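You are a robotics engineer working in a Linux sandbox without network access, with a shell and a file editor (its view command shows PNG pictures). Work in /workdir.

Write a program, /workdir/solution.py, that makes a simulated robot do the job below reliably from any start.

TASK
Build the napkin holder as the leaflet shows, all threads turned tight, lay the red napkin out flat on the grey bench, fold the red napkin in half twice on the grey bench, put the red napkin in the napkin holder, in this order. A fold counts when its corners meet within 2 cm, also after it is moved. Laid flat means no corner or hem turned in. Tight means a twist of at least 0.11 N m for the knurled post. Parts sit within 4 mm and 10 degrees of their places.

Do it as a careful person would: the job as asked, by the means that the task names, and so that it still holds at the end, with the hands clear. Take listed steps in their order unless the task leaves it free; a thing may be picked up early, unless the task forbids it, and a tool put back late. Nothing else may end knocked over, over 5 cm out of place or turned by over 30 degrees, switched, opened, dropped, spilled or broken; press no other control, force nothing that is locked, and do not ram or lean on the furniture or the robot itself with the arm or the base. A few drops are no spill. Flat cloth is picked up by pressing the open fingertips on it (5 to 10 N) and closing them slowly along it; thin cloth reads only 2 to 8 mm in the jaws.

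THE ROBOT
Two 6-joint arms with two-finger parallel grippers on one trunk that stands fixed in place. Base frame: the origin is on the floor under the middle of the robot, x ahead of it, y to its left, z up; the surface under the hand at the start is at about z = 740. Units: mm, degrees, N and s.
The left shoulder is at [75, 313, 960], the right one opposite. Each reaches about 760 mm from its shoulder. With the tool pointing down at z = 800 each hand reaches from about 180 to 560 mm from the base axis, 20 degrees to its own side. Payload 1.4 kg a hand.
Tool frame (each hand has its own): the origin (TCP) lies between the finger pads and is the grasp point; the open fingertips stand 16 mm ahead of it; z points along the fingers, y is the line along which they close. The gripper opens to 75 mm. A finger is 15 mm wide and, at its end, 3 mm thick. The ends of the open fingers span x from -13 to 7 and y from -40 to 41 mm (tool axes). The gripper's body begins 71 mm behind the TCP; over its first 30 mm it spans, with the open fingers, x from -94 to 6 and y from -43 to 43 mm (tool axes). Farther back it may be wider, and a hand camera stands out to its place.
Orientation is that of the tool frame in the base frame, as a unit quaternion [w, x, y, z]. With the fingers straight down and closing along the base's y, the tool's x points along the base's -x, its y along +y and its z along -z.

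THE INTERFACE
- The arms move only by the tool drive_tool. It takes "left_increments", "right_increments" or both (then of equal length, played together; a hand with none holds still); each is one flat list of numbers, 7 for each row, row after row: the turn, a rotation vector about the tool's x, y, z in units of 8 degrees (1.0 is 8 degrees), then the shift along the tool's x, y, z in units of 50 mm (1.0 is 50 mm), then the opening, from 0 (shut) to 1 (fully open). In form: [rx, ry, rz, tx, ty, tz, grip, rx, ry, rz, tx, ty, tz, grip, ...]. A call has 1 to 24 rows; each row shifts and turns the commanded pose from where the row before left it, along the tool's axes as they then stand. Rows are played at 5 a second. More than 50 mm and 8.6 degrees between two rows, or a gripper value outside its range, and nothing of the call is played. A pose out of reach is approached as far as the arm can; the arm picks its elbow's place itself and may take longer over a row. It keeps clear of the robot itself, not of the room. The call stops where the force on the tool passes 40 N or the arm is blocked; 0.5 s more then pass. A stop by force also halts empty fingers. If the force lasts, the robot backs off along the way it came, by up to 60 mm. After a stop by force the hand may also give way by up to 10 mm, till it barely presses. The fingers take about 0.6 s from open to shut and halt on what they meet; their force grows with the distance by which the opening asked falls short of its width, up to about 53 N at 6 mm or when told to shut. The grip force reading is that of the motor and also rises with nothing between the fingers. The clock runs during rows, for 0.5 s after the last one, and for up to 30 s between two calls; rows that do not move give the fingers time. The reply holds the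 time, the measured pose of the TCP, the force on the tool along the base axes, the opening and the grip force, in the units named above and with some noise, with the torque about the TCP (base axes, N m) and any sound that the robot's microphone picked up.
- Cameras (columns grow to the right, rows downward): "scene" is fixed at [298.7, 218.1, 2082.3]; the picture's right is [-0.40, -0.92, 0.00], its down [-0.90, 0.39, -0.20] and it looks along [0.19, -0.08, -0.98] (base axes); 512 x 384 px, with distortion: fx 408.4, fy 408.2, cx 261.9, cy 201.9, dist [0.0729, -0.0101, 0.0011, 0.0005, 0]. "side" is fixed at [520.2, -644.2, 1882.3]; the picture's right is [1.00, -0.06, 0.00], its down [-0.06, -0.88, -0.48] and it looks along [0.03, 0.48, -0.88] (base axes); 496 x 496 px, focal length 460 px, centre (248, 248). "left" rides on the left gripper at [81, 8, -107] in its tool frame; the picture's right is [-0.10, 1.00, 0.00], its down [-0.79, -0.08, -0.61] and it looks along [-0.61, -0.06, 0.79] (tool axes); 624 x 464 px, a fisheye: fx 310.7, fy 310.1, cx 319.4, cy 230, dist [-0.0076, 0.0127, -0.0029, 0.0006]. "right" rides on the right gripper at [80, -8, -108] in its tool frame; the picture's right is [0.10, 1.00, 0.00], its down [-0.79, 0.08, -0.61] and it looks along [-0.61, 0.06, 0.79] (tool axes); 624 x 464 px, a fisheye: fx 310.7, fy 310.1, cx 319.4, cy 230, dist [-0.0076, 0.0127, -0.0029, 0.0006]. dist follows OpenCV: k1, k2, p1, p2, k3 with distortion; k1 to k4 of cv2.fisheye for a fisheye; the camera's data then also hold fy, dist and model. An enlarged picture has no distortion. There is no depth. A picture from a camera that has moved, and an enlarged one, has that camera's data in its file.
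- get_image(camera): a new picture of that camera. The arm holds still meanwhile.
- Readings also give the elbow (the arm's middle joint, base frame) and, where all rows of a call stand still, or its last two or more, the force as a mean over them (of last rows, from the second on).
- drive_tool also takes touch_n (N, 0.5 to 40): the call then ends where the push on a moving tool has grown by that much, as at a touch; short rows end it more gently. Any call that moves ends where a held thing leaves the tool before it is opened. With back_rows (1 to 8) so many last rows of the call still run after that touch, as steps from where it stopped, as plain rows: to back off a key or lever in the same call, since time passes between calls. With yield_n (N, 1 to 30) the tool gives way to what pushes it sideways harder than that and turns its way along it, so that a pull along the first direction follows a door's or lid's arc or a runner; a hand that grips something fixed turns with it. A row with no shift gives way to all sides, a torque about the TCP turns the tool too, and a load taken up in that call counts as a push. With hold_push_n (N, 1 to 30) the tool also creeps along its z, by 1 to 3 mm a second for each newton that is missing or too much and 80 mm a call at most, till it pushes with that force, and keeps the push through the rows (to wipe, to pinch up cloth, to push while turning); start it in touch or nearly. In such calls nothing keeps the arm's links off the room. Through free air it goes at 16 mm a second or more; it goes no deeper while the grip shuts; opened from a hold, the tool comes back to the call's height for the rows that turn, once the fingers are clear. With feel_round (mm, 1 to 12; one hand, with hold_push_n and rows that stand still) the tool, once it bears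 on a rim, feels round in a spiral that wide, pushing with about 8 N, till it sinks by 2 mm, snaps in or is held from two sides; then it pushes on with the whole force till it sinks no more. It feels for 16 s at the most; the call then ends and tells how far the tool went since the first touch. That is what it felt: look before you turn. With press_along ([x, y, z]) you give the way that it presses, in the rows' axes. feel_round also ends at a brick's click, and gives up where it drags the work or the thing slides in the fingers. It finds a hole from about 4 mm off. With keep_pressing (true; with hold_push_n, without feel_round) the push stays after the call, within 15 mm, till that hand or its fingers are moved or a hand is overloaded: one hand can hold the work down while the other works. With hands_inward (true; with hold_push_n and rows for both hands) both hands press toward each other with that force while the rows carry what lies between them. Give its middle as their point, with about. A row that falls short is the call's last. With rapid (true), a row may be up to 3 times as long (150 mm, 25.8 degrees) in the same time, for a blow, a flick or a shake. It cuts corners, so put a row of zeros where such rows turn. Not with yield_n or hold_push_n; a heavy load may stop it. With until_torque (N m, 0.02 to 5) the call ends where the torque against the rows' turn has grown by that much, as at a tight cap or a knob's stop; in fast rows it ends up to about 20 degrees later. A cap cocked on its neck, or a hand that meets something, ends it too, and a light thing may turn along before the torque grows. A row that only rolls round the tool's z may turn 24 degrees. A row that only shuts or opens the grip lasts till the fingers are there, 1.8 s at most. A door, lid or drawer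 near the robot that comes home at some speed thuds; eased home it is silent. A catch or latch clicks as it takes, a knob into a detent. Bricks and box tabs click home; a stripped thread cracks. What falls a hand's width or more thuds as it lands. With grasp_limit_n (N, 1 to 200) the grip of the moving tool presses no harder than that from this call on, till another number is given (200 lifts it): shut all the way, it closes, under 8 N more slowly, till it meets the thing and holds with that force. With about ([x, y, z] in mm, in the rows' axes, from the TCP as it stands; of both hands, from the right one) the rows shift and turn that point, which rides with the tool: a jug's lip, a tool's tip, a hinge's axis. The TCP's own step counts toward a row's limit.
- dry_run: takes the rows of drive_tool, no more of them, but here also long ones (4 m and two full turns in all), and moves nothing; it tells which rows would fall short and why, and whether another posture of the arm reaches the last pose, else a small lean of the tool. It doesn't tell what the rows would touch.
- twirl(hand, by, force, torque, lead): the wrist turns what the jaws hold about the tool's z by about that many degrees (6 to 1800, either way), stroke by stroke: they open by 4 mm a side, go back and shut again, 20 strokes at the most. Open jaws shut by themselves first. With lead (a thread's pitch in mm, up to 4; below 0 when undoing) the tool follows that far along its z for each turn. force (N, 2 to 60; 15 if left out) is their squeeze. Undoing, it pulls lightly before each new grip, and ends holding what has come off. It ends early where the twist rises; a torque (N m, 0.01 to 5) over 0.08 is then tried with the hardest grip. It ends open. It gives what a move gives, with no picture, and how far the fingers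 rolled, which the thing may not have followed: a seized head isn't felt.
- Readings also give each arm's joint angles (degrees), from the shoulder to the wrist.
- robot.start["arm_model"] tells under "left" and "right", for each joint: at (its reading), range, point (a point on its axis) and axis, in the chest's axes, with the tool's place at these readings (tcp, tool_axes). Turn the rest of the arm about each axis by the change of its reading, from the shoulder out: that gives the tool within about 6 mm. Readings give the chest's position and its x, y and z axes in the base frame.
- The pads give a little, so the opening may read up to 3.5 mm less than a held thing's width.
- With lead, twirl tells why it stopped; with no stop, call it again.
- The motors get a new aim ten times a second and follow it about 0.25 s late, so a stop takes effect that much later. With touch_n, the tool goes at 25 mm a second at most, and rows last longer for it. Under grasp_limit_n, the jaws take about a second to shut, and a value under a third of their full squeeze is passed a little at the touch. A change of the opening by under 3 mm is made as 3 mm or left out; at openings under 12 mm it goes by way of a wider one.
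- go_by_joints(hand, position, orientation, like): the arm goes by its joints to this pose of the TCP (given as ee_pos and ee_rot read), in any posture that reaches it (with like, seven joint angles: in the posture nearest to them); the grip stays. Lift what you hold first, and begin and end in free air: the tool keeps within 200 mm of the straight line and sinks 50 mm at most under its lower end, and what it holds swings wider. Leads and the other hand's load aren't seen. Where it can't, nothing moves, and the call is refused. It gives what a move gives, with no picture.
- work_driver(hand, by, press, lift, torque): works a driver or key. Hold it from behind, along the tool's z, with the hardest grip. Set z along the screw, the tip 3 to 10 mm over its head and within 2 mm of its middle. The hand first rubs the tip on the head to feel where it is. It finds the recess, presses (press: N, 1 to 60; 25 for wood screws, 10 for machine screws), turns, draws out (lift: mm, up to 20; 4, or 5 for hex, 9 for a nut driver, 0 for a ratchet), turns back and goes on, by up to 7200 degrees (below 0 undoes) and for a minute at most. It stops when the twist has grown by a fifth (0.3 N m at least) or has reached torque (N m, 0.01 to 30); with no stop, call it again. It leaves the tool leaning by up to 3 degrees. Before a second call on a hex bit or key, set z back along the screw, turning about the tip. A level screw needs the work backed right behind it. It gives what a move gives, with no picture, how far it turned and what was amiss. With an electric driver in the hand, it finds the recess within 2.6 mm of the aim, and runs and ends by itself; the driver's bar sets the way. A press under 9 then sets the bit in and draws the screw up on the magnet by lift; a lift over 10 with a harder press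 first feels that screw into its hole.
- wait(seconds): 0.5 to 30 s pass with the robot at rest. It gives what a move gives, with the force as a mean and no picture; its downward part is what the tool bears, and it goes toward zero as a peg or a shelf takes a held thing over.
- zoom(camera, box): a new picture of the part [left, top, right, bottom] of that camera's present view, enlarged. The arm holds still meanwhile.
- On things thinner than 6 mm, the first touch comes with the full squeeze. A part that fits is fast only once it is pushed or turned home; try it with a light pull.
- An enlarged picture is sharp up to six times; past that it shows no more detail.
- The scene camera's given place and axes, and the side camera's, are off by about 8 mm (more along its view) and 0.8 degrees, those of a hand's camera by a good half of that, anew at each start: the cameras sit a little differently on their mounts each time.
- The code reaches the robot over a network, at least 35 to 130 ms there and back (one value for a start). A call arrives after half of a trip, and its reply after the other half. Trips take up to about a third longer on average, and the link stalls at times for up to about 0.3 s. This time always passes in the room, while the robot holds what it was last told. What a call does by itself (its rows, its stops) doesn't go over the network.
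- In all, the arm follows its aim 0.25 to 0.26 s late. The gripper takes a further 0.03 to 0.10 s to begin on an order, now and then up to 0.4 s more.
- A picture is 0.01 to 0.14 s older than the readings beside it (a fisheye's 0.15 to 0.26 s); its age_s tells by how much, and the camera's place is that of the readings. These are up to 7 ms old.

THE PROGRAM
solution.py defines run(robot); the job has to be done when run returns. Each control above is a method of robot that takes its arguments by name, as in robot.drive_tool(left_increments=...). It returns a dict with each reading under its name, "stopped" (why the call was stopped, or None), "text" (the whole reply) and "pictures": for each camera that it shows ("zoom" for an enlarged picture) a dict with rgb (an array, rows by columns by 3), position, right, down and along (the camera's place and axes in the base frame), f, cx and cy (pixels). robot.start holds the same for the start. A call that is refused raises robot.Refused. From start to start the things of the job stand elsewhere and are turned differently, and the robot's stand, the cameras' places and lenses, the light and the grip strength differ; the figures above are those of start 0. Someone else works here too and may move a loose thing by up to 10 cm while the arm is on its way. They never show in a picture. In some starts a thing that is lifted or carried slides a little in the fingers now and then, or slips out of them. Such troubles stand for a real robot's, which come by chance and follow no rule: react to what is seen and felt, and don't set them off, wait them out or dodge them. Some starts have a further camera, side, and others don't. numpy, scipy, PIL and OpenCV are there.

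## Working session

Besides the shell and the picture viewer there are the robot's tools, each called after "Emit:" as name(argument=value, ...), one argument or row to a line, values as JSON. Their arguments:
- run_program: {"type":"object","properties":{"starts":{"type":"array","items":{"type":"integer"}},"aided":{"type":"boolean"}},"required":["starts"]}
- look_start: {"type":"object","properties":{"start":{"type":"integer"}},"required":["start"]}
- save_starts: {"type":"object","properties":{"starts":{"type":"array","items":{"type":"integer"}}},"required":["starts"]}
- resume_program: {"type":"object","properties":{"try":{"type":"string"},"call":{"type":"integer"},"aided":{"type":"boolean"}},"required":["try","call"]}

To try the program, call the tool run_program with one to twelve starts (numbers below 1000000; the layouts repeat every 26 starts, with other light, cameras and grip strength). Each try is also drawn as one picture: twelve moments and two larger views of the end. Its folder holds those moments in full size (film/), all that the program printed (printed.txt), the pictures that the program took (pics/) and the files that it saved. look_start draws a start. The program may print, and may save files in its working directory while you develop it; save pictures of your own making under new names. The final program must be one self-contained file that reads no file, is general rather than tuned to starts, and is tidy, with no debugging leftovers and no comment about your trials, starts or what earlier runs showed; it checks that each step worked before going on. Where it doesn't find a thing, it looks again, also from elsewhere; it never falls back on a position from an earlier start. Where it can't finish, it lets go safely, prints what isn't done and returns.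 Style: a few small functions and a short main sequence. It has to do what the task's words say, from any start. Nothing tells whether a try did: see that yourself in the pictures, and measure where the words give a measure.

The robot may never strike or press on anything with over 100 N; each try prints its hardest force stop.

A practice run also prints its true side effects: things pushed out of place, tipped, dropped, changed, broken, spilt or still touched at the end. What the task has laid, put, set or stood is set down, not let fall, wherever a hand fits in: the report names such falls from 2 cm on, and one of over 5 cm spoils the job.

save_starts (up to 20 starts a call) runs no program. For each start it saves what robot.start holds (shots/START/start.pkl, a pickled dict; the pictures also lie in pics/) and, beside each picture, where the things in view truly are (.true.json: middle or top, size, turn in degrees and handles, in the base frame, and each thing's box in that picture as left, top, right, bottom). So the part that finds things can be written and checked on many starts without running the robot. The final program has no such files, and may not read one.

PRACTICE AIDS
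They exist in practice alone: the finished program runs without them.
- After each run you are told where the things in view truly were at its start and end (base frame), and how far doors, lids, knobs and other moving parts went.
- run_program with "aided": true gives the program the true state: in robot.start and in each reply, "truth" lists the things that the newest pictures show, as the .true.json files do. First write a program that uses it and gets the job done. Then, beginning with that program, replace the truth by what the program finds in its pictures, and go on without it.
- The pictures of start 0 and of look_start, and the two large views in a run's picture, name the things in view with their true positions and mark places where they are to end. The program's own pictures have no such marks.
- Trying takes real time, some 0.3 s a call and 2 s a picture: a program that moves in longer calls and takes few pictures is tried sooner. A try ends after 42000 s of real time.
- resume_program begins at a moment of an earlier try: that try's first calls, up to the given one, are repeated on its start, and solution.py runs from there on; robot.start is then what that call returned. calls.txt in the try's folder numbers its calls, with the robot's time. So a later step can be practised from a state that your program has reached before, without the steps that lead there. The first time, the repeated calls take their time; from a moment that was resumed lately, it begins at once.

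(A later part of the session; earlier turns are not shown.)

```bash
cd /workdir; cat > dev/foldplan2.py <<'E'
from foldplan import *
def widened(i):
    room=built(i); room.heap=[]
    if lane(room,room.holder)<LANE:
        for p in room.parts: p.fast=False
        parts=room.parts; ob=room.obstacles; room.obstacles=lambda without=(): ob(parts)
        g,by=plan_drag(room); room.obstacles=ob
        for p in room.parts: p.fast=True
        place_holder(room,dragged(room.holder,at(room.holder@g),by))
    return room
if __name__=='__main__':
  for i in (5,25,11,7,17,19,0,6):
    room=widened(i); yaw=heading(room.bench[:,0]); T=free_place(room,(NAPKIN,NAPKIN),yaw,(410,20)); print(i,at(T))
    pinches=[[mp(None,at(T)[:2]+s*184*T[:2,1],-s*T[:2,1],11)] for s in (1,-1)]
    for a in (35,-35,50,-50,65,-65):
        S=free_place(room,(184,368),yaw+a,(380,20)); out=f'   a {a} {at(S)[:2]}'
        for flip in (0,180):
            M=S@turn(Z,flip); d=Drape(room,pinches,M[:2,0],M@shift(92-163),163,FOLD_PULL).plan(); out+=f' | f1 {d.cost:.0f} {L(d)}'
        s=Slide(room,flat_pose(*at(T)[:2],yaw,742),S,220).plan(); out+=f' | sl {s.cost:.0f}'
        try: d=plan_fold(room,Fake(S,(184,368)),True); out+=f' | f2 {d.cost:.0f} {L(d)}'
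        except Mishap as e: out+=' | f2 no'
        print(out)
E
./py dev/foldplan2.py | cut -c1-200
```

```text
5 [510.  70. 742.]
   a 35 [510.  90.] | f1 10 l[0, 15, 30] r[0, 62, 30] | f1 33 l[10, 18, 30] r[0, 6, 41] | sl 5 | f2 no
   a -35 [510.  70.] | f1 9 l[0, 52, 30] r[0, 20, 30] | f1 28 l[0, 26, 27] r[0, 15, 26] | sl 4 | f2 no
   a 50 [530.  50.] | f1 inf  | f1 44 l[0, 15, 30] r[0, 24, 56] | sl 16 | f2 no
   a -50 [530.  50.] | f1 12 l[0, 71, 30] r[0, 16, 30] | f1 inf  | sl 10 | f2 no
   a 65 [540.  20.] | f1 inf  | f1 inf  | sl inf | f2 no
   a -65 [540.  20.] | f1 16 l[20, 84, 37] r[10, 18, 31] | f1 51 l[10, 36, 61] r[30, 33, 41] | sl 12 | f2 no
25 [510.  60. 742.]
   a 35 [510.  80.] | f1 9 l[0, 15, 30] r[0, 57, 30] | f1 31 l[0, 15, 25] r[0, 5, 36] | sl 5 | f2 no
   a -35 [510.  50.] | f1 9 l[0, 54, 30] r[0, 17, 30] | f1 34 l[0, 8, 29] r[10, 14, 20] | sl 4 | f2 no
   a 50 [530.  40.] | f1 12 l[0, 15, 30] r[10, 75, 31] | f1 39 l[0, 15, 30] r[0, 22, 51] | sl 6 | f2 no
   a -50 [530.  30.] | f1 12 l[0, 73, 31] r[0, 15, 30] | f1 inf  | sl 7 | f2 no
   a 65 [540.  20.] | f1 21 l[0, 15, 30] r[10, 93, 47] | f1 inf  | sl 18 | f2 no
   a -65 [540.  20.] | f1 16 l[20, 84, 39] r[10, 18, 31] | f1 49 l[10, 36, 61] r[0, 15, 30] | sl 11 | f2 no
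11 [490. -20. 742.]
   a 35 [490.  20.] | f1 6 l[0, 15, 30] r[0, 47, 30] | f1 24 l[0, 15, 30] r[0, 5, 27] | sl 3 | f2 9 l[0, 22, 30] r[40, 42, 48]
   a -35 [490.   0.] | f1 6 l[0, 42, 30] r[0, 15, 30] | f1 23 l[0, 7, 22] r[10, 18, 31] | sl 1 | f2 14 l[40, 42, 48] r[10, 23, 31]
   a 50 [510.  20.] | f1 10 l[0, 15, 30] r[0, 71, 30] | f1 31 l[0, 15, 30] r[10, 26, 49] | sl 6 | f2 12 l[10, 26, 31] r[40, 42, 48]
   a -50 [510. -10.] | f1 10 l[0, 64, 30] r[0, 15, 30] | f1 29 l[10, 22, 45] r[0, 15, 30] | sl 4 | f2 no
   a 65 [520.  20.] | f1 13 l[0, 15, 30] r[20, 81, 37] | f1 42 l[0, 15, 30] r[0, 35, 60] | sl 8 | f2 13 l[10, 20, 31] r[30, 33, 41]
   a -65 [520. -10.] | f1 12 l[10, 73, 31] r[0, 15, 30] | f1 36 l[0, 33, 56] r[0, 15, 30] | sl 7 | f2 no
7 [400.  80. 742.]
   a 35 [380. 100.] | f1 11 l[30, 33, 41] r[0, 32, 30] | f1 17 l[0, 15, 30] r[0, 8, 10] | sl 0 | f2 8 l[20, 25, 36] r[10, 25, 31]
   a -35 [380.  90.] | f1 inf  | f1 10 l[0, 12, 14] r[0, 15, 30] | sl 0 | f2 11 l[20, 25, 36] r[10, 25, 31]
   a 50 [390.  80.] | f1 inf  | f1 20 l[0, 15, 30] r[0, 7, 21] | sl 0 | f2 8 l[20, 25, 36] r[10, 25, 31]
   a -50 [390.  80.] | f1 23 l[0, 31, 30] r[30, 19, 27] | f1 15 l[10, 18, 26] r[0, 15, 30] | sl 0 | f2 8 l[20, 25, 36] r[20, 27, 36]
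   a 65 [390.  40.] | f1 inf  | f1 inf  | sl 2 | f2 7 l[20, 25, 36] r[10, 25, 31]
   a -65 [390.  50.] | f1 20 l[0, 40, 30] r[30, 13, 24] | f1 30 l[0, 13, 26] r[30, 32, 41] | sl 0 | f2 8 l[20, 25, 36] r[20, 27, 36]
17 [430. 170. 742.]
   a 35 [420. 170.] | f1 16 l[30, 33, 41] r[0, 52, 30] | f1 25 l[0, 15, 30] r[0, 3, 30] | sl 4 | f2 11 l[20, 25, 36] r[10, 38, 31]
   a -35 [420. 150.] | f1 inf  | f1 inf  | sl 2 | f2 no
   a 50 [440. 170.] | f1 18 l[30, 33, 41] r[10, 68, 31] | f1 35 l[0, 15, 30] r[0, 10, 46] | sl 6 | f2 11 l[20, 25, 36] r[20, 39, 36]
   a -50 [440. 130.] | f1 inf  | f1 inf  | sl 2 | f2 no
   a 65 [450. 120.] | f1 inf  | f1 inf  | sl 16 | f2 10 l[20, 25, 36] r[10, 38, 31]
   a -65 [440.  90.] | f1 inf  | f1 inf  | sl 5 | f2 10 l[20, 25, 36] r[20, 39, 36]
19 [400. 100. 742.]
   a 35 [380. 120.] | f1 inf  | f1 18 l[0, 15, 30] r[0, 5, 13] | sl 0 | f2 9 l[20, 25, 36] r[10, 28, 31]
   a -35 [380. 120.] | f1 inf  | f1 8 l[10, 18, 24] r[0, 15, 30] | sl 0 | f2 no
   a 50 [390. 100.] | f1 inf  | f1 21 l[0, 15, 30] r[0, 7, 22] | sl 0 | f2 7 l[10, 18, 31] r[30, 33, 41]
   a -50 [390. 100.] | f1 inf  | f1 17 l[10, 18, 26] r[10, 18, 31] | sl 0 | f2 8 l[10, 18, 31] r[30, 33, 41]
   a 65 [400.  80.] | f1 inf  | f1 31 l[0, 15, 30] r[10, 29, 40] | sl 1 | f2 8 l[20, 25, 36] r[10, 28, 31]
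   a -65 [400.  70.] | f1 21 l[0, 40, 30] r[30, 12, 21] | f1 inf  | sl 2 | f2 8 l[10, 18, 31] r[30, 33, 41]
0 [450.  70. 742.]
   a 35 [450.  70.] | f1 6 l[0, 15, 30] r[0, 45, 30] | f1 23 l[0, 15, 30] r[0, 4, 23] | sl 2 | f2 no
   a -35 [450.  80.] | f1 6 l[0, 39, 30] r[0, 15, 30] | f1 18 l[0, 15, 16] r[0, 15, 30] | sl 0 | f2 no
   a 50 [470.  50.] | f1 inf  | f1 28 l[0, 15, 30] r[0, 15, 39] | sl 4 | f2 11 l[10, 18, 31] r[20, 25, 36]
   a -50 [470.  70.] | f1 12 l[0, 53, 30] r[10, 17, 30] | f1 25 l[0, 15, 33] r[0, 15, 30] | sl 4 | f2 no
   a 65 [480.  20.] | f1 inf  | f1 33 l[0, 15, 30] r[0, 28, 50] | sl 16 | f2 9 l[20, 25, 36] r[20, 25, 36]
   a -65 [480.  50.] | f1 18 l[0, 64, 35] r[10, 15, 23] | f1 35 l[0, 28, 46] r[20, 25, 36] | sl 5 | f2 no
6 [400. -20. 742.]
   a 35 [390. -20.] | f1 8 l[20, 24, 36] r[0, 22, 30] | f1 12 l[0, 15, 30] r[0, 13, 8] | sl 0 | f2 10 l[10, 20, 31] r[20, 25, 36]
   a -35 [380.  10.] | f1 17 l[10, 26, 31] r[30, 30, 41] | f1 13 l[0, 11, 7] r[0, 15, 30] | sl 0 | f2 8 l[10, 20, 31] r[20, 25, 36]
   a 50 [400. -10.] | f1 11 l[20, 22, 36] r[0, 39, 30] | f1 17 l[0, 15, 30] r[10, 22, 25] | sl 0 | f2 8 l[20, 25, 36] r[20, 25, 36]
   a -50 [400.  20.] | f1 18 l[0, 39, 30] r[30, 24, 37] | f1 18 l[0, 10, 20] r[0, 15, 30] | sl 0 | f2 8 l[30, 33, 41] r[10, 18, 31]
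   a 65 [410.  20.] | f1 14 l[20, 20, 33] r[0, 51, 30] | f1 23 l[0, 15, 30] r[0, 15, 32] | sl 2 | f2 7 l[30, 33, 41] r[10, 18, 31]
   a -65 [410.  20.] | f1 20 l[0, 48, 30] r[30, 16, 29] | f1 21 l[10, 20, 37] r[0, 15, 30] | sl 2 | f2 7 l[10, 20, 31] r[20, 25, 36]
```

```bash
cd /workdir; ./py - <<'E'
from sub import sub
sub('h_handling.py','''def bench_room(room, points):
    """How far points of the bench top are from its edges and from the things on it."""
    edges = (BENCH_SIZE / 2 - np.abs''','''def bench_room(room, points, overhang=0.0):
    """How far points of the bench top are from its edges and from the things on it."""
    edges = (BENCH_SIZE / 2 + overhang - np.abs''')
sub('h_handling.py',"def free_place(room, size, yaw, wanted):","def free_place(room, size, yaw, wanted, overhang=0.0):")
sub('h_handling.py',"middles[:, None] + spots).min(1)","middles[:, None] + spots, overhang).min(1)")
s=open('src/i_napkin.py').read(); a=s.index('def middle_pinch')
open('src/i_napkin.py','w').write(s[:a]+'''def middle_pinch(cloth, middle, inward, inset):
    """The pinch astride the stripe that runs in from the middle of an edge."""
    along = square_to(inward) * np.sign(square_to(inward)[0])
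    spots = middle + np.arange(-20, 21)[:, None] * along
    reds = sum(cloth.read(cloth.red, spots + depth * inward) for depth in range(16, 40, 3))
    line = spots[ndimage.gaussian_filter1d(reds, 2.5).argmin()] + np.arange(-5, 60)[:, None] * inward
    return Pinch(line[np.argmax(cloth.read(cloth.depth, line) >= inset)], along)


def fold_drape(room, pinches):
    """Lift the napkin by its middle line, so that the halves hang side by side, and pull them out together."""
    depth, span = (NAPKIN - PINCH_OPENING) / 2, norm(pinches[0].place - pinches[1].place)
    middle = free_place(room, (NAPKIN / 2, span + 50), heading(room.bench[:, 0]), (400, 0))
    return Drape(room, [[pinch] for pinch in pinches], middle[:2, 0], middle @ shift(NAPKIN / 4 - depth), depth, FOLD_PULL).plan()


def plan_fold(room, cloth, second):
    frame, size = cloth.rectangle()
    across = 0 if second else np.abs(frame[1, :2]).argmax()
    way = frame[:2, across]
    return fold_drape(room, [middle_pinch(cloth, at(frame)[:2] + s * size[across] / 2 * way, -s * way, SIDE_INSET + 3 * second) for s in (1, -1)])


def plan_turn(room, cloth):
    """Turn the once folded napkin on the bench, so that both hands reach the middle of its long edges."""
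    start = cloth.rectangle()[0]
    start = flat_pose(*at(start)[:2], heading(start[:, 0] * np.sign(start[0, 0])), CLOTH_Z)
    best = (np.inf, None)
    for by in (45, -45, 60, -60, 75, -75):
        end = free_place(room, (NAPKIN / 2, NAPKIN), heading(room.bench[:, 0]) + by, (390, 40 - 80 * np.sign(by)), 45)
        fold = fold_drape(room, [Pinch(carry(end, (s * (NAPKIN / 4 - SIDE_INSET - 5), 0, 0))[:2], end[:2, 1]) for s in (1, -1)])
        slide = Slide(room, start, end, 210).plan()
        print("   turn", by, at(end), slide.cost, fold.cost)
        best = min(best, (slide.cost / 2 + fold.cost + 2 * room.whims(()), slide), key=lambda choice: choice[0])
    require(best[1], "the folded napkin cannot be turned")
    return best[1]
''')
open('dev/foldplan.py','w').write('''from built import *
import lib,sys,time
lib.print=lambda *a,**k:None
class Fake:
    def __init__(s,T,size): s.T,s.size=T,np.array(size,float)
    def rectangle(s): return s.T,s.size
def mp(cloth,middle,inward,inset): return Pinch(middle+inset*inward, square_to(inward)*np.sign(square_to(inward)[0]))
lib.middle_pinch=mp
def L(d): return ' '.join(f"{h.name[0]}{[round(float(np.degrees(np.arccos(-p[2,2])))) for p in d.tools(h,*g,d.span)[0][[0,6,-1]]]}" for h,g in d.grips.items())
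def widened(i):
    room=built(i); room.heap=[]
    if lane(room,room.holder)<LANE:
        for p in room.parts: p.fast=False
        parts=room.parts; ob=room.obstacles; room.obstacles=lambda without=(): ob(parts)
        g,by=plan_drag(room); room.obstacles=ob
        for p in room.parts: p.fast=True
        place_holder(room,dragged(room.holder,at(room.holder@g),by))
    return room
if __name__=='__main__':
  for i in [int(a) for a in sys.argv[1:]] or sorted(set(BUILT)-{3}):
    room=widened(i); t=time.time(); T=free_place(room,(NAPKIN,NAPKIN),heading(room.bench[:,0]),(410,20)); out=f'{i}: flat {at(T)[:2].round()}'
    try:
        d=plan_fold(room,Fake(T,(368,369)),False); S=d.end@shift(163-92); out+=f' | f1 {d.cost:.0f} {at(S)[:2].round()}'
        s=plan_turn(room,Fake(S,(184,368))); S=s.stops[-1]; out+=f' | turn {s.cost:.0f} {heading(S[:,0]):.0f} {at(S)[:2].round()} m{min(bench_room(room,carry(p,box((-92,92),(-184,184),(0,))),99).min() for p in s.stops):.0f} {L(s)}'
        d=plan_fold(room,Fake(S,(184,368)),True); out+=f' | f2 {d.cost:.0f} {at(d.end)[:2].round()} {L(d)}'
    except Mishap as e: out+=f' {e}'
    print(out, f'{time.time()-t:.0f}s')
''')
E
rm dev/foldplan2.py; python3 build.py; ./py dev/foldplan.py | cut -c1-200
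```

```text
0: flat [450.  70.] | f1 2 [400.  90.] | turn 5 75 [430.   0.] m-3 l[0, 0, 0] r[10, 10, 16] | f2 7 [329.  30.] l[20, 25, 36] r[10, 23, 31] 4s
1: flat [420.  80.] | f1 2 [400.  90.] | turn 0 42 [380.  60.] m32 l[0, 0, 0] r[0, 0, 0] | f2 8 [339.  94.] l[0, 15, 30] r[40, 42, 48] 4s
2: flat [450.  90.] | f1 1 [360. 100.] | turn 1 60 [430.  50.] m-12 l[0, 0, 0] r[0, 0, 2] | f2 8 [339.  60.] l[10, 18, 31] r[30, 33, 41] 4s
4: flat [420.  20.] | f1 0 [400.  20.] | turn 0 -60 [400.  90.] m10 l[0, 0, 0] r[0, 0, 0] | f2 7 [329.   0.] l[0, 20, 30] r[30, 33, 41] 5s
5: flat [510.  70.] | f1 4 [420.  70.] | turn 5 45 [480.  80.] m26 l[0, 0, 0] r[30, 30, 30] | f2 9 [349.   0.] l[0, 24, 30] r[40, 42, 48] 3s
6: flat [400. -20.] | f1 0 [400. -30.] | turn 0 -60 [380.  50.] m18 l[0, 0, 0] r[0, 0, 0] | f2 6 [329. -30.] l[10, 20, 31] r[20, 25, 36] 5s
7: flat [400.  80.] | f1 1 [400.  90.] | turn 1 60 [390. 100.] m35 l[0, 0, 0] r[0, 0, 2] | f2 8 [329.  90.] l[20, 25, 36] r[10, 28, 31] 4s
8: flat [420.  90.] | f1 2 [400. 100.] | turn 0 45 [400.  90.] m32 l[0, 0, 0] r[0, 0, 0] | f2 8 [339.  90.] l[0, 15, 30] r[40, 42, 48] 4s
9: flat [410.  10.] | f1 0 [400.  10.] | turn 0 60 [400.  20.] m41 l[0, 0, 0] r[0, 0, 0] | f2 7 [329.  10.] l[30, 33, 41] r[0, 17, 30] 5s
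10: flat [410.  20.] | f1 0 [400.  10.] | turn 0 60 [390. -10.] m8 l[0, 0, 0] r[0, 0, 0] | f2 7 [329.  10.] l[30, 33, 41] r[0, 20, 30] 5s
11: flat [490. -20.] | f1 1 [400.   0.] | turn 0 -45 [460.  10.] m26 l[0, 0, 0] r[0, 0, 0] | f2 9 [329.   0.] l[40, 42, 48] r[0, 20, 30] 4s
12: flat [420.  80.] | f1 2 [400.  90.] | turn 0 45 [390.  80.] m26 l[0, 0, 0] r[0, 0, 0] | f2 8 [339.  90.] l[0, 15, 30] r[40, 42, 48] 4s
13: flat [460.  20.] | f1 1 [400.  30.] | turn 0 45 [430.  20.] m28 l[0, 0, 0] r[0, 0, 0] | f2 8 [329.   0.] l[10, 20, 31] r[30, 33, 41] 4s
14: flat [410. 120.] | f1 3 [420. 120.] | turn 1 45 [410.  80.] m33 l[0, 0, 0] r[0, 0, 2] | f2 8 [329. 120.] l[0, 15, 30] r[40, 42, 48] 4s
15: flat [430.   0.] | f1 1 [400. -20.] | turn 0 -45 [410. -10.] m25 l[0, 0, 0] r[0, 0, 0] | f2 8 [329.   0.] l[30, 33, 41] r[10, 18, 31] 4s
16: flat [490.  20.] | f1 1 [400.   0.] | turn 6 75 [470. -40.] m40 l[0, 0, 0] r[30, 30, 32] | f2 7 [329.   0.] l[30, 33, 41] r[0, 22, 30] 3s
17: flat [430. 170.] | f1 3 [390. 180.] | turn 3 -60 [400. 120.] m20 l[10, 10, 10] r[10, 10, 10] | f2 10 [349. 170.] l[10, 18, 31] r[30, 45, 41] 3s
19: flat [400. 100.] | f1 2 [400. 120.] | turn 1 45 [390. 120.] m29 l[0, 0, 0] r[0, 0, 2] | f2 8 [319. 120.] l[10, 18, 31] r[30, 33, 41] 5s
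20: flat [440.  10.] | f1 0 [400. -10.] | turn 1 60 [420. -40.] m14 l[0, 0, 0] r[0, 0, 2] | f2 7 [329.   0.] l[30, 33, 41] r[0, 20, 30] 5s
21: flat [410.   0.] | f1 0 [400.   0.] | turn 0 60 [390. -40.] m33 l[0, 0, 0] r[0, 0, 0] | f2 6 [329.   0.] l[30, 33, 41] r[0, 17, 30] 5s
22: flat [450.  50.] | f1 1 [400.  70.] | turn 0 45 [420.  60.] m23 l[0, 0, 0] r[0, 0, 0] | f2 8 [329.  10.] l[10, 18, 31] r[30, 33, 41] 4s
23: flat [400.  60.] | f1 2 [400.  70.] | turn 0 -60 [380.  80.] m30 l[0, 0, 0] r[0, 0, 0] | f2 8 [319.  70.] l[10, 18, 31] r[30, 33, 41] 4s
24: flat [450.  40.] | f1 2 [410. 100.] | turn 0 45 [420.  40.] m21 l[0, 0, 0] r[0, 0, 0] | f2 8 [329.   0.] l[20, 25, 36] r[20, 25, 36] 4s
25: flat [510.  60.] | f1 3 [420.  60.] | turn 5 60 [490.  30.] m-3 l[0, 0, 0] r[30, 30, 30] | f2 10 [349.   0.] l[10, 23, 31] r[30, 33, 41] 3s
```

```bash
cd /workdir; ./py - <<'E'
from sub import sub
sub('h_handling.py',"pinch.cost + abs(lean) / 6,","pinch.cost + (lean / 13) ** 2,")
sub('i_napkin.py',"cloth.share > 0.95","cloth.share > 0.985")
E
cat > tests/fold4.py <<'E'
def pair_gaps(tc):
    return sorted(gaps(tc))
@guard
def run(robot):
    room = unbuilt(robot); story = []; neat = False
    try:
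        for k in range(8):
            c = look(room, f'r{k}'); story.append(f'{c.open}')
            if flat_corners(c) is not None: story.append('FLAT'); break
            if k == 7: return
            try:
                d = plan_spread(room, c, not neat or c.share > 0.8); mark(c, d); neat = d.pull is HEM_PULL
                story.append(('N' if neat else 'r') + str(len(d.grips))); d.play(c)
            except Mishap as e:
                print(e); story.append(f'[{str(e)[:22]}]'); room.mishaps += 1
        room.mishaps = 0
        d = plan_fold(room, c, False); mark(c, d); d.play(c)
        c = look(room, 'f1'); story.append(f'f1 {pair_gaps(c.tc)[:2]} {c.rectangle()[1].round()}')
        plan_turn(room, c).play(c)
        c = look(room, 't'); story.append(f't {pair_gaps(c.tc)[:2]} {c.rectangle()[1].round()}')
        d = plan_fold(room, c, True); mark(c, d); d.play(c)
        c = look(room, 'f2'); story.append(f'f2 {pair_gaps(c.tc)} {c.rectangle()[1].round()}')
    finally: say(' '.join(story))
E
python3 build.py tests/cloth_common.py tests/fold4.py; ./py dev/foldplan.py 5 25 17 19| cut -c1-200
```

```text
5: flat [510.  70.] | f1 4 [420.  70.] | turn 8 60 [490.  50.] m3 l[0, 0, 0] r[20, 20, 31] | f2 8 [349.   0.] l[20, 25, 36] r[20, 25, 36] 3s
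25: flat [510.  60.] | f1 3 [420.  60.] | turn 7 75 [490.   0.] m-15 l[0, 0, 0] r[20, 20, 28] | f2 7 [349.   0.] l[20, 25, 36] r[20, 25, 36] 3s
17: flat [430. 170.] | f1 3 [390. 180.] | turn 1 -60 [400. 120.] m20 l[10, 10, 10] r[10, 10, 10] | f2 8 [349. 170.] l[20, 25, 36] r[20, 42, 36] 3s
19: flat [400. 100.] | f1 2 [400. 120.] | turn 2 60 [390. 120.] m29 l[0, 0, 0] r[0, 0, 5] | f2 5 [319. 120.] l[20, 25, 36] r[10, 30, 31] 5s
```

Emit:
run_program(
  starts=[0,2,5,6,9,11,19,24],
  aided=true,
)

```text
start 0: the program ran to its end; ended at 368 s after 202 calls; force stops 0; side effects: none; picture: runs/062_start0/film.png
truly, at the start (base frame, mm): napkin holder middle [537.0, -248.0, 752.0], turned -5.0 degrees; name plate middle [352.0, 384.0, 769.0], turned -74.0 degrees; wire rail middle [519.0, 466.0, 778.0], turned -74.0 degrees; knurled post middle [588.0, 343.0, 751.0], turned -77.0 degrees; wire rail middle [538.0, 399.0, 778.0], turned -74.0 degrees; knurled post middle [347.0, 472.0, 757.0], turned 119.0 degrees; red napkin middle [464.0, 161.0, 760.0], its own corners [[499.0, 186.0, 740.0], [564.0, 106.0, 744.0], [428.0, 88.0, 741.0], [367.0, 278.0, 741.0]], 23% lying open; grey bench top [648.0, 80.0, 740.0], turned -90.0 degrees; napkin holder top [537.0, -248.0, 752.0], turned -5.0 degrees; rail board middle [476.0, 418.0, 755.0], turned -74.0 degrees
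truly, at the end (base frame, mm): napkin holder middle [537.0, -248.0, 752.0], turned -5.0 degrees; name plate middle [467.0, 113.0, 742.0], turned -28.0 degrees; wire rail middle [633.0, 215.0, 779.0], turned -30.0 degrees; knurled post middle [566.0, 295.0, 751.0], turned -22.0 degrees; wire rail middle [693.0, 180.0, 778.0], turned -30.0 degrees; knurled post middle [365.0, 415.0, 751.0], turned -9.0 degrees; red napkin middle [498.0, 135.0, 749.0], its own corners [[316.0, 303.0, 741.0], [397.0, -39.0, 752.0], [616.0, -21.0, 775.0], [591.0, 250.0, 745.0]], 68% lying open; grey bench top [648.0, 80.0, 740.0], turned -90.0 degrees; napkin holder top [537.0, -248.0, 752.0], turned -5.0 degrees
0.23 r2 0.49 r2 0.5 r2 [the right hand cannot ] 0.25 r1 0.38 r2 0.39 r2 0.57 r2 0.68

start 2: the program ran to its end; ended at 438 s after 232 calls; force stops 0; side effects: none; picture: runs/062_start2/film.png
truly, at the start (base frame, mm): napkin holder middle [501.0, -301.0, 752.0], turned -152.0 degrees; name plate middle [334.0, 392.0, 769.0], turned -69.0 degrees; wire rail middle [491.0, 491.0, 778.0], turned -69.0 degrees; knurled post middle [388.0, 492.0, 757.0], turned -115.0 degrees; wire rail middle [517.0, 426.0, 778.0], turned -69.0 degrees; knurled post middle [673.0, 387.0, 751.0], turned 4.0 degrees; red napkin middle [492.0, 147.0, 760.0], its own corners [[519.0, 202.0, 741.0], [597.0, 111.0, 741.0], [521.0, 47.0, 741.0], [347.0, 227.0, 741.0]], 24% lying open; grey bench top [648.0, 80.0, 740.0], turned -90.0 degrees; napkin holder top [501.0, -301.0, 752.0], turned -152.0 degrees; rail board middle [453.0, 439.0, 755.0], turned -69.0 degrees
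truly, at the end (base frame, mm): napkin holder middle [501.0, -301.0, 752.0], turned -152.0 degrees; name plate middle [334.0, 392.0, 769.0], turned -69.0 degrees; wire rail middle [491.0, 491.0, 778.0], turned -69.0 degrees; knurled post middle [387.0, 492.0, 757.0], turned -105.0 degrees; wire rail middle [517.0, 426.0, 778.0], turned -69.0 degrees; knurled post middle [673.0, 387.0, 751.0], turned 4.0 degrees; red napkin middle [367.0, 100.0, 743.0], its own corners [[286.0, 279.0, 756.0], [295.0, -76.0, 743.0], [530.0, -86.0, 741.0], [520.0, 288.0, 741.0]], 70% lying open; grey bench top [648.0, 80.0, 740.0], turned -90.0 degrees; napkin holder top [501.0, -301.0, 752.0], turned -152.0 degrees; rail board middle [453.0, 439.0, 755.0], turned -69.0 degrees
0.24 r2 0.83 N2 0.86 N2 0.89 r2 0.83 N2 0.76 r2 0.85 N2 0.7

start 5: the program ran to its end; ended at 391 s after 202 calls; force stops 0; side effects: napkin on the floor; picture: runs/062_start5/film.png
truly, at the start (base frame, mm): napkin holder middle [574.0, -336.0, 752.0], turned 9.0 degrees; name plate middle [350.0, 416.0, 769.0], turned -91.0 degrees; wire rail middle [534.0, 447.0, 778.0], turned -91.0 degrees; knurled post middle [640.0, 336.0, 757.0], turned -41.0 degrees; wire rail middle [533.0, 377.0, 778.0], turned -91.0 degrees; knurled post middle [488.0, 532.0, 751.0], turned -94.0 degrees; red napkin middle [533.0, 66.0, 758.0], its own corners [[567.0, 91.0, 741.0], [633.0, 8.0, 751.0], [538.0, -43.0, 741.0], [408.0, 171.0, 741.0]], 26% lying open; grey bench top [698.0, 30.0, 740.0], turned -90.0 degrees; napkin holder top [574.0, -336.0, 752.0], turned 9.0 degrees; rail board middle [478.0, 413.0, 755.0], turned -91.0 degrees
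truly, at the end (base frame, mm): napkin holder middle [559.0, -362.0, 752.0], turned 18.0 degrees; name plate middle [350.0, 416.0, 769.0], turned -91.0 degrees; wire rail middle [534.0, 447.0, 778.0], turned -91.0 degrees; knurled post middle [640.0, 336.0, 757.0], turned -41.0 degrees; wire rail middle [533.0, 377.0, 778.0], turned -91.0 degrees; knurled post middle [488.0, 532.0, 751.0], turned -94.0 degrees; red napkin middle [378.0, -323.0, 7.0], its own corners [[260.0, -488.0, 1.0], [529.0, -365.0, 1.0], [397.0, -84.0, 1.0], [238.0, -356.0, 2.0]], 52% lying open; grey bench top [698.0, 30.0, 740.0], turned -90.0 degrees; napkin holder top [559.0, -362.0, 752.0], turned 18.0 degrees; rail board middle [478.0, 413.0, 755.0], turned -91.0 degrees
0.26 r2 0.72 N2 0.81 r2 0.85 N2 0.78 r2 [the left hand cannot r] 0.43 r2 [a pinch did not take]
EXC Mishap('the napkin is not in sight') ['look:2554', 'find_napkin:2074', '__init__:2028', 'require:31']

start 6: the program ran to its end; ended at 408 s after 207 calls; force stops 0; side effects: none; picture: runs/062_start6/film.png
truly, at the start (base frame, mm): napkin holder middle [403.0, -390.0, 752.0], turned -173.0 degrees; name plate middle [292.0, 275.0, 769.0], turned -68.0 degrees; wire rail middle [449.0, 375.0, 778.0], turned -68.0 degrees; knurled post middle [372.0, 245.0, 760.0], turned -41.0 degrees; wire rail middle [475.0, 310.0, 778.0], turned -68.0 degrees; knurled post middle [231.0, 359.0, 751.0], turned 111.0 degrees; red napkin middle [383.0, 43.0, 759.0], its own corners [[432.0, 77.0, 740.0], [462.0, -41.0, 752.0], [358.0, -62.0, 741.0], [289.0, 183.0, 741.0]], 24% lying open; grey bench top [548.0, -70.0, 740.0], turned -90.0 degrees; napkin holder top [403.0, -390.0, 752.0], turned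 -173.0 degrees; rail board middle [411.0, 322.0, 755.0], turned -68.0 degrees
truly, at the end (base frame, mm): napkin holder middle [414.0, -400.0, 752.0], turned -178.0 degrees; name plate middle [292.0, 275.0, 769.0], turned -68.0 degrees; wire rail middle [449.0, 375.0, 778.0], turned -68.0 degrees; knurled post middle [372.0, 245.0, 760.0], turned -41.0 degrees; wire rail middle [475.0, 310.0, 778.0], turned -68.0 degrees; knurled post middle [231.0, 359.0, 751.0], turned 111.0 degrees; red napkin middle [528.0, -18.0, 749.0], its own corners [[364.0, -1.0, 744.0], [630.0, -216.0, 744.0], [373.0, -31.0, 741.0], [634.0, 175.0, 741.0]], 40% lying open; grey bench top [548.0, -70.0, 740.0], turned -90.0 degrees; napkin holder top [414.0, -400.0, 752.0], turned -178.0 degrees; rail board middle [411.0, 322.0, 755.0], turned -68.0 degrees
0.24 r2 0.51 r2 0.46 r2 0.81 N2 0.78 N2 0.59 r2 0.49 r2 0.4

start 9: the program ran to its end; ended at 389 s after 210 calls; force stops 0; side effects: none; picture: runs/062_start9/film.png
truly, at the start (base frame, mm): napkin holder middle [418.0, -387.0, 752.0], turned 17.0 degrees; name plate middle [310.0, 366.0, 769.0], turned -106.0 degrees; wire rail middle [496.0, 350.0, 778.0], turned -106.0 degrees; knurled post middle [395.0, 349.0, 760.0], turned 24.0 degrees; wire rail middle [477.0, 283.0, 778.0], turned -106.0 degrees; knurled post middle [515.0, 385.0, 758.0], turned 97.0 degrees; red napkin middle [368.0, 50.0, 757.0], its own corners [[406.0, 94.0, 740.0], [479.0, 15.0, 749.0], [350.0, -19.0, 741.0], [227.0, 154.0, 742.0]], 30% lying open; grey bench top [548.0, -20.0, 740.0], turned -90.0 degrees; napkin holder top [418.0, -387.0, 752.0], turned 17.0 degrees; rail board middle [433.0, 331.0, 755.0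], turned -106.0 degrees
truly, at the end (base frame, mm): napkin holder middle [418.0, -387.0, 752.0], turned 17.0 degrees; name plate middle [310.0, 366.0, 769.0], turned -106.0 degrees; wire rail middle [496.0, 350.0, 778.0], turned -106.0 degrees; knurled post middle [395.0, 349.0, 760.0], turned 24.0 degrees; wire rail middle [477.0, 283.0, 778.0], turned -106.0 degrees; knurled post middle [515.0, 385.0, 758.0], turned 97.0 degrees; red napkin middle [459.0, -4.0, 743.0], its own corners [[648.0, 167.0, 741.0], [616.0, -176.0, 752.0], [337.0, -182.0, 741.0], [311.0, 189.0, 741.0]], 85% lying open; grey bench top [548.0, -20.0, 740.0], turned -90.0 degrees; napkin holder top [418.0, -387.0, 752.0], turned 17.0 degrees; rail board middle [433.0, 331.0, 755.0], turned -106.0 degrees
0.3 r2 0.57 r2 0.73 r2 0.75 r2 0.77 N2 0.78 N2 0.66 r2 0.85

start 11: the program ran to its end; ended at 447 s after 244 calls; force stops 1, the hardest at 46 N; side effects: none; picture: runs/062_start11/film.png
truly, at the start (base frame, mm): napkin holder middle [503.0, -443.0, 752.0], turned 88.0 degrees; name plate middle [421.0, 345.0, 769.0], turned -110.0 degrees; wire rail middle [605.0, 315.0, 778.0], turned -110.0 degrees; knurled post middle [527.0, 320.0, 760.0], turned 72.0 degrees; wire rail middle [581.0, 249.0, 778.0], turned -110.0 degrees; knurled post middle [341.0, 263.0, 751.0], turned 38.0 degrees; red napkin middle [532.0, -27.0, 758.0], its own corners [[565.0, 5.0, 741.0], [623.0, -92.0, 744.0], [531.0, -133.0, 741.0], [401.0, 71.0, 741.0]], 27% lying open; grey bench top [698.0, -120.0, 740.0], turned -90.0 degrees; napkin holder top [503.0, -443.0, 752.0], turned 88.0 degrees; rail board middle [542.0, 301.0, 755.0], turned -110.0 degrees
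truly, at the end (base frame, mm): napkin holder middle [503.0, -443.0, 752.0], turned 88.0 degrees; name plate middle [421.0, 345.0, 769.0], turned -110.0 degrees; wire rail middle [605.0, 315.0, 778.0], turned -110.0 degrees; knurled post middle [527.0, 320.0, 760.0], turned 72.0 degrees; wire rail middle [581.0, 249.0, 778.0], turned -110.0 degrees; knurled post middle [341.0, 263.0, 751.0], turned 38.0 degrees; red napkin middle [428.0, 23.0, 749.0], its own corners [[537.0, -61.0, 741.0], [510.0, 51.0, 753.0], [480.0, -77.0, 741.0], [507.0, -99.0, 741.0]], 30% lying open; grey bench top [698.0, -120.0, 740.0], turned -90.0 degrees; napkin holder top [503.0, -443.0, 752.0], turned 88.0 degrees; rail board middle [542.0, 301.0, 755.0], turned -110.0 degrees
0.27 r2 0.63 r2 0.75 N2 0.8 N2 0.82 N2 0.68 r2 0.96 FLAT f1 [12, 25] [190. 383.] t [13, 24] [203. 378.] f2 [35, 48, 59, 116, 132, 151] [214. 229.]

start 19: the program ran to its end; ended at 63 s after 39 calls; force stops 0; side effects: nh post1 on the floor; napkin is still touched; picture: runs/062_start19/film.png
truly, at the start (base frame, mm): napkin holder middle [399.0, -265.0, 752.0], turned 2.0 degrees; name plate middle [217.0, 411.0, 769.0], turned -84.0 degrees; wire rail middle [395.0, 465.0, 778.0], turned -84.0 degrees; knurled post middle [298.0, 352.0, 760.0], turned -40.0 degrees; wire rail middle [403.0, 395.0, 778.0], turned -84.0 degrees; knurled post middle [180.0, 363.0, 751.0], turned 176.0 degrees; red napkin middle [383.0, 66.0, 758.0], its own corners [[417.0, 91.0, 741.0], [483.0, 8.0, 751.0], [388.0, -43.0, 741.0], [258.0, 171.0, 741.0]], 26% lying open; grey bench top [548.0, 30.0, 740.0], turned -90.0 degrees; napkin holder top [399.0, -265.0, 752.0], turned 2.0 degrees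; rail board middle [344.0, 424.0, 755.0], turned -84.0 degrees
truly, at the end (base frame, mm): napkin holder middle [399.0, -265.0, 752.0], turned 2.0 degrees; name plate middle [190.0, 417.0, 769.0], turned -73.0 degrees; wire rail middle [355.0, 504.0, 778.0], turned -73.0 degrees; knurled post middle [413.0, 377.0, 751.0], turned 49.0 degrees; wire rail middle [374.0, 437.0, 778.0], turned -73.0 degrees; knurled post middle [-422.0, 568.0, 11.0], turned 93.0 degrees; red napkin middle [491.0, 107.0, 743.0], its own corners [[334.0, 305.0, 741.0], [312.0, -72.0, 741.0], [577.0, -76.0, 744.0], [595.0, 270.0, 741.0]], 77% lying open; grey bench top [548.0, 30.0, 740.0], turned -90.0 degrees; napkin holder top [399.0, -265.0, 752.0], turned 2.0 degrees; leaflet middle [718.0, -294.0, 873.0], turned -105.0 degrees; rail board middle [312.0, 455.0, 755.0], turned -73.0 degrees; teal t-shirt middle [782.0, 200.0, 781.0], its own corners (two of the hem, then the upper outer ends) [[738.0, 64.0, 742.0], [763.0, 200.0, 741.0], [859.0, 114.0, 743.0], [703.0, 130.0, 741.0]], the middle of its top edge [791.0, 339.0, 749.0], 13% lying open
0.26 r2
EXC Mishap('no free way for the right hand to [ 200. -470.  980.]') ['find_napkin:2072', 'park:801', 'travel:775', 'route:768']

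start 24: the program ran to its end; ended at 372 s after 212 calls; force stops 0; side effects: none; picture: runs/062_start24/film.png
truly, at the start (base frame, mm): napkin holder middle [486.0, -257.0, 752.0], turned -97.0 degrees; name plate middle [358.0, 464.0, 769.0], turned -79.0 degrees; wire rail middle [531.0, 533.0, 778.0], turned -79.0 degrees; knurled post middle [359.0, 379.0, 757.0], turned -148.0 degrees; wire rail middle [544.0, 464.0, 778.0], turned -79.0 degrees; knurled post middle [506.0, 401.0, 755.0], turned 0.0 degrees; red napkin middle [453.0, 189.0, 762.0], its own corners [[496.0, 220.0, 740.0], [535.0, 120.0, 741.0], [419.0, 118.0, 746.0], [359.0, 324.0, 741.0]], 22% lying open; grey bench top [648.0, 80.0, 740.0], turned -90.0 degrees; napkin holder top [486.0, -257.0, 752.0], turned -97.0 degrees; rail board middle [483.0, 488.0, 755.0], turned -79.0 degrees
truly, at the end (base frame, mm): napkin holder middle [486.0, -257.0, 752.0], turned -97.0 degrees; name plate middle [358.0, 464.0, 769.0], turned -79.0 degrees; wire rail middle [531.0, 533.0, 778.0], turned -79.0 degrees; knurled post middle [359.0, 379.0, 757.0], turned -148.0 degrees; wire rail middle [544.0, 464.0, 778.0], turned -79.0 degrees; knurled post middle [506.0, 401.0, 755.0], turned 0.0 degrees; red napkin middle [401.0, 107.0, 742.0], its own corners [[574.0, -72.0, 743.0], [265.0, -75.0, 741.0], [270.0, 280.0, 741.0], [541.0, 287.0, 741.0]], 77% lying open; grey bench top [648.0, 80.0, 740.0], turned -90.0 degrees; napkin holder top [486.0, -257.0, 752.0], turned -97.0 degrees; rail board middle [483.0, 488.0, 755.0], turned -79.0 degrees
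0.22 r2 0.5 r2 0.57 N2 0.73 r2 0.88 N2 0.74 r2 0.91 N2 0.77
```

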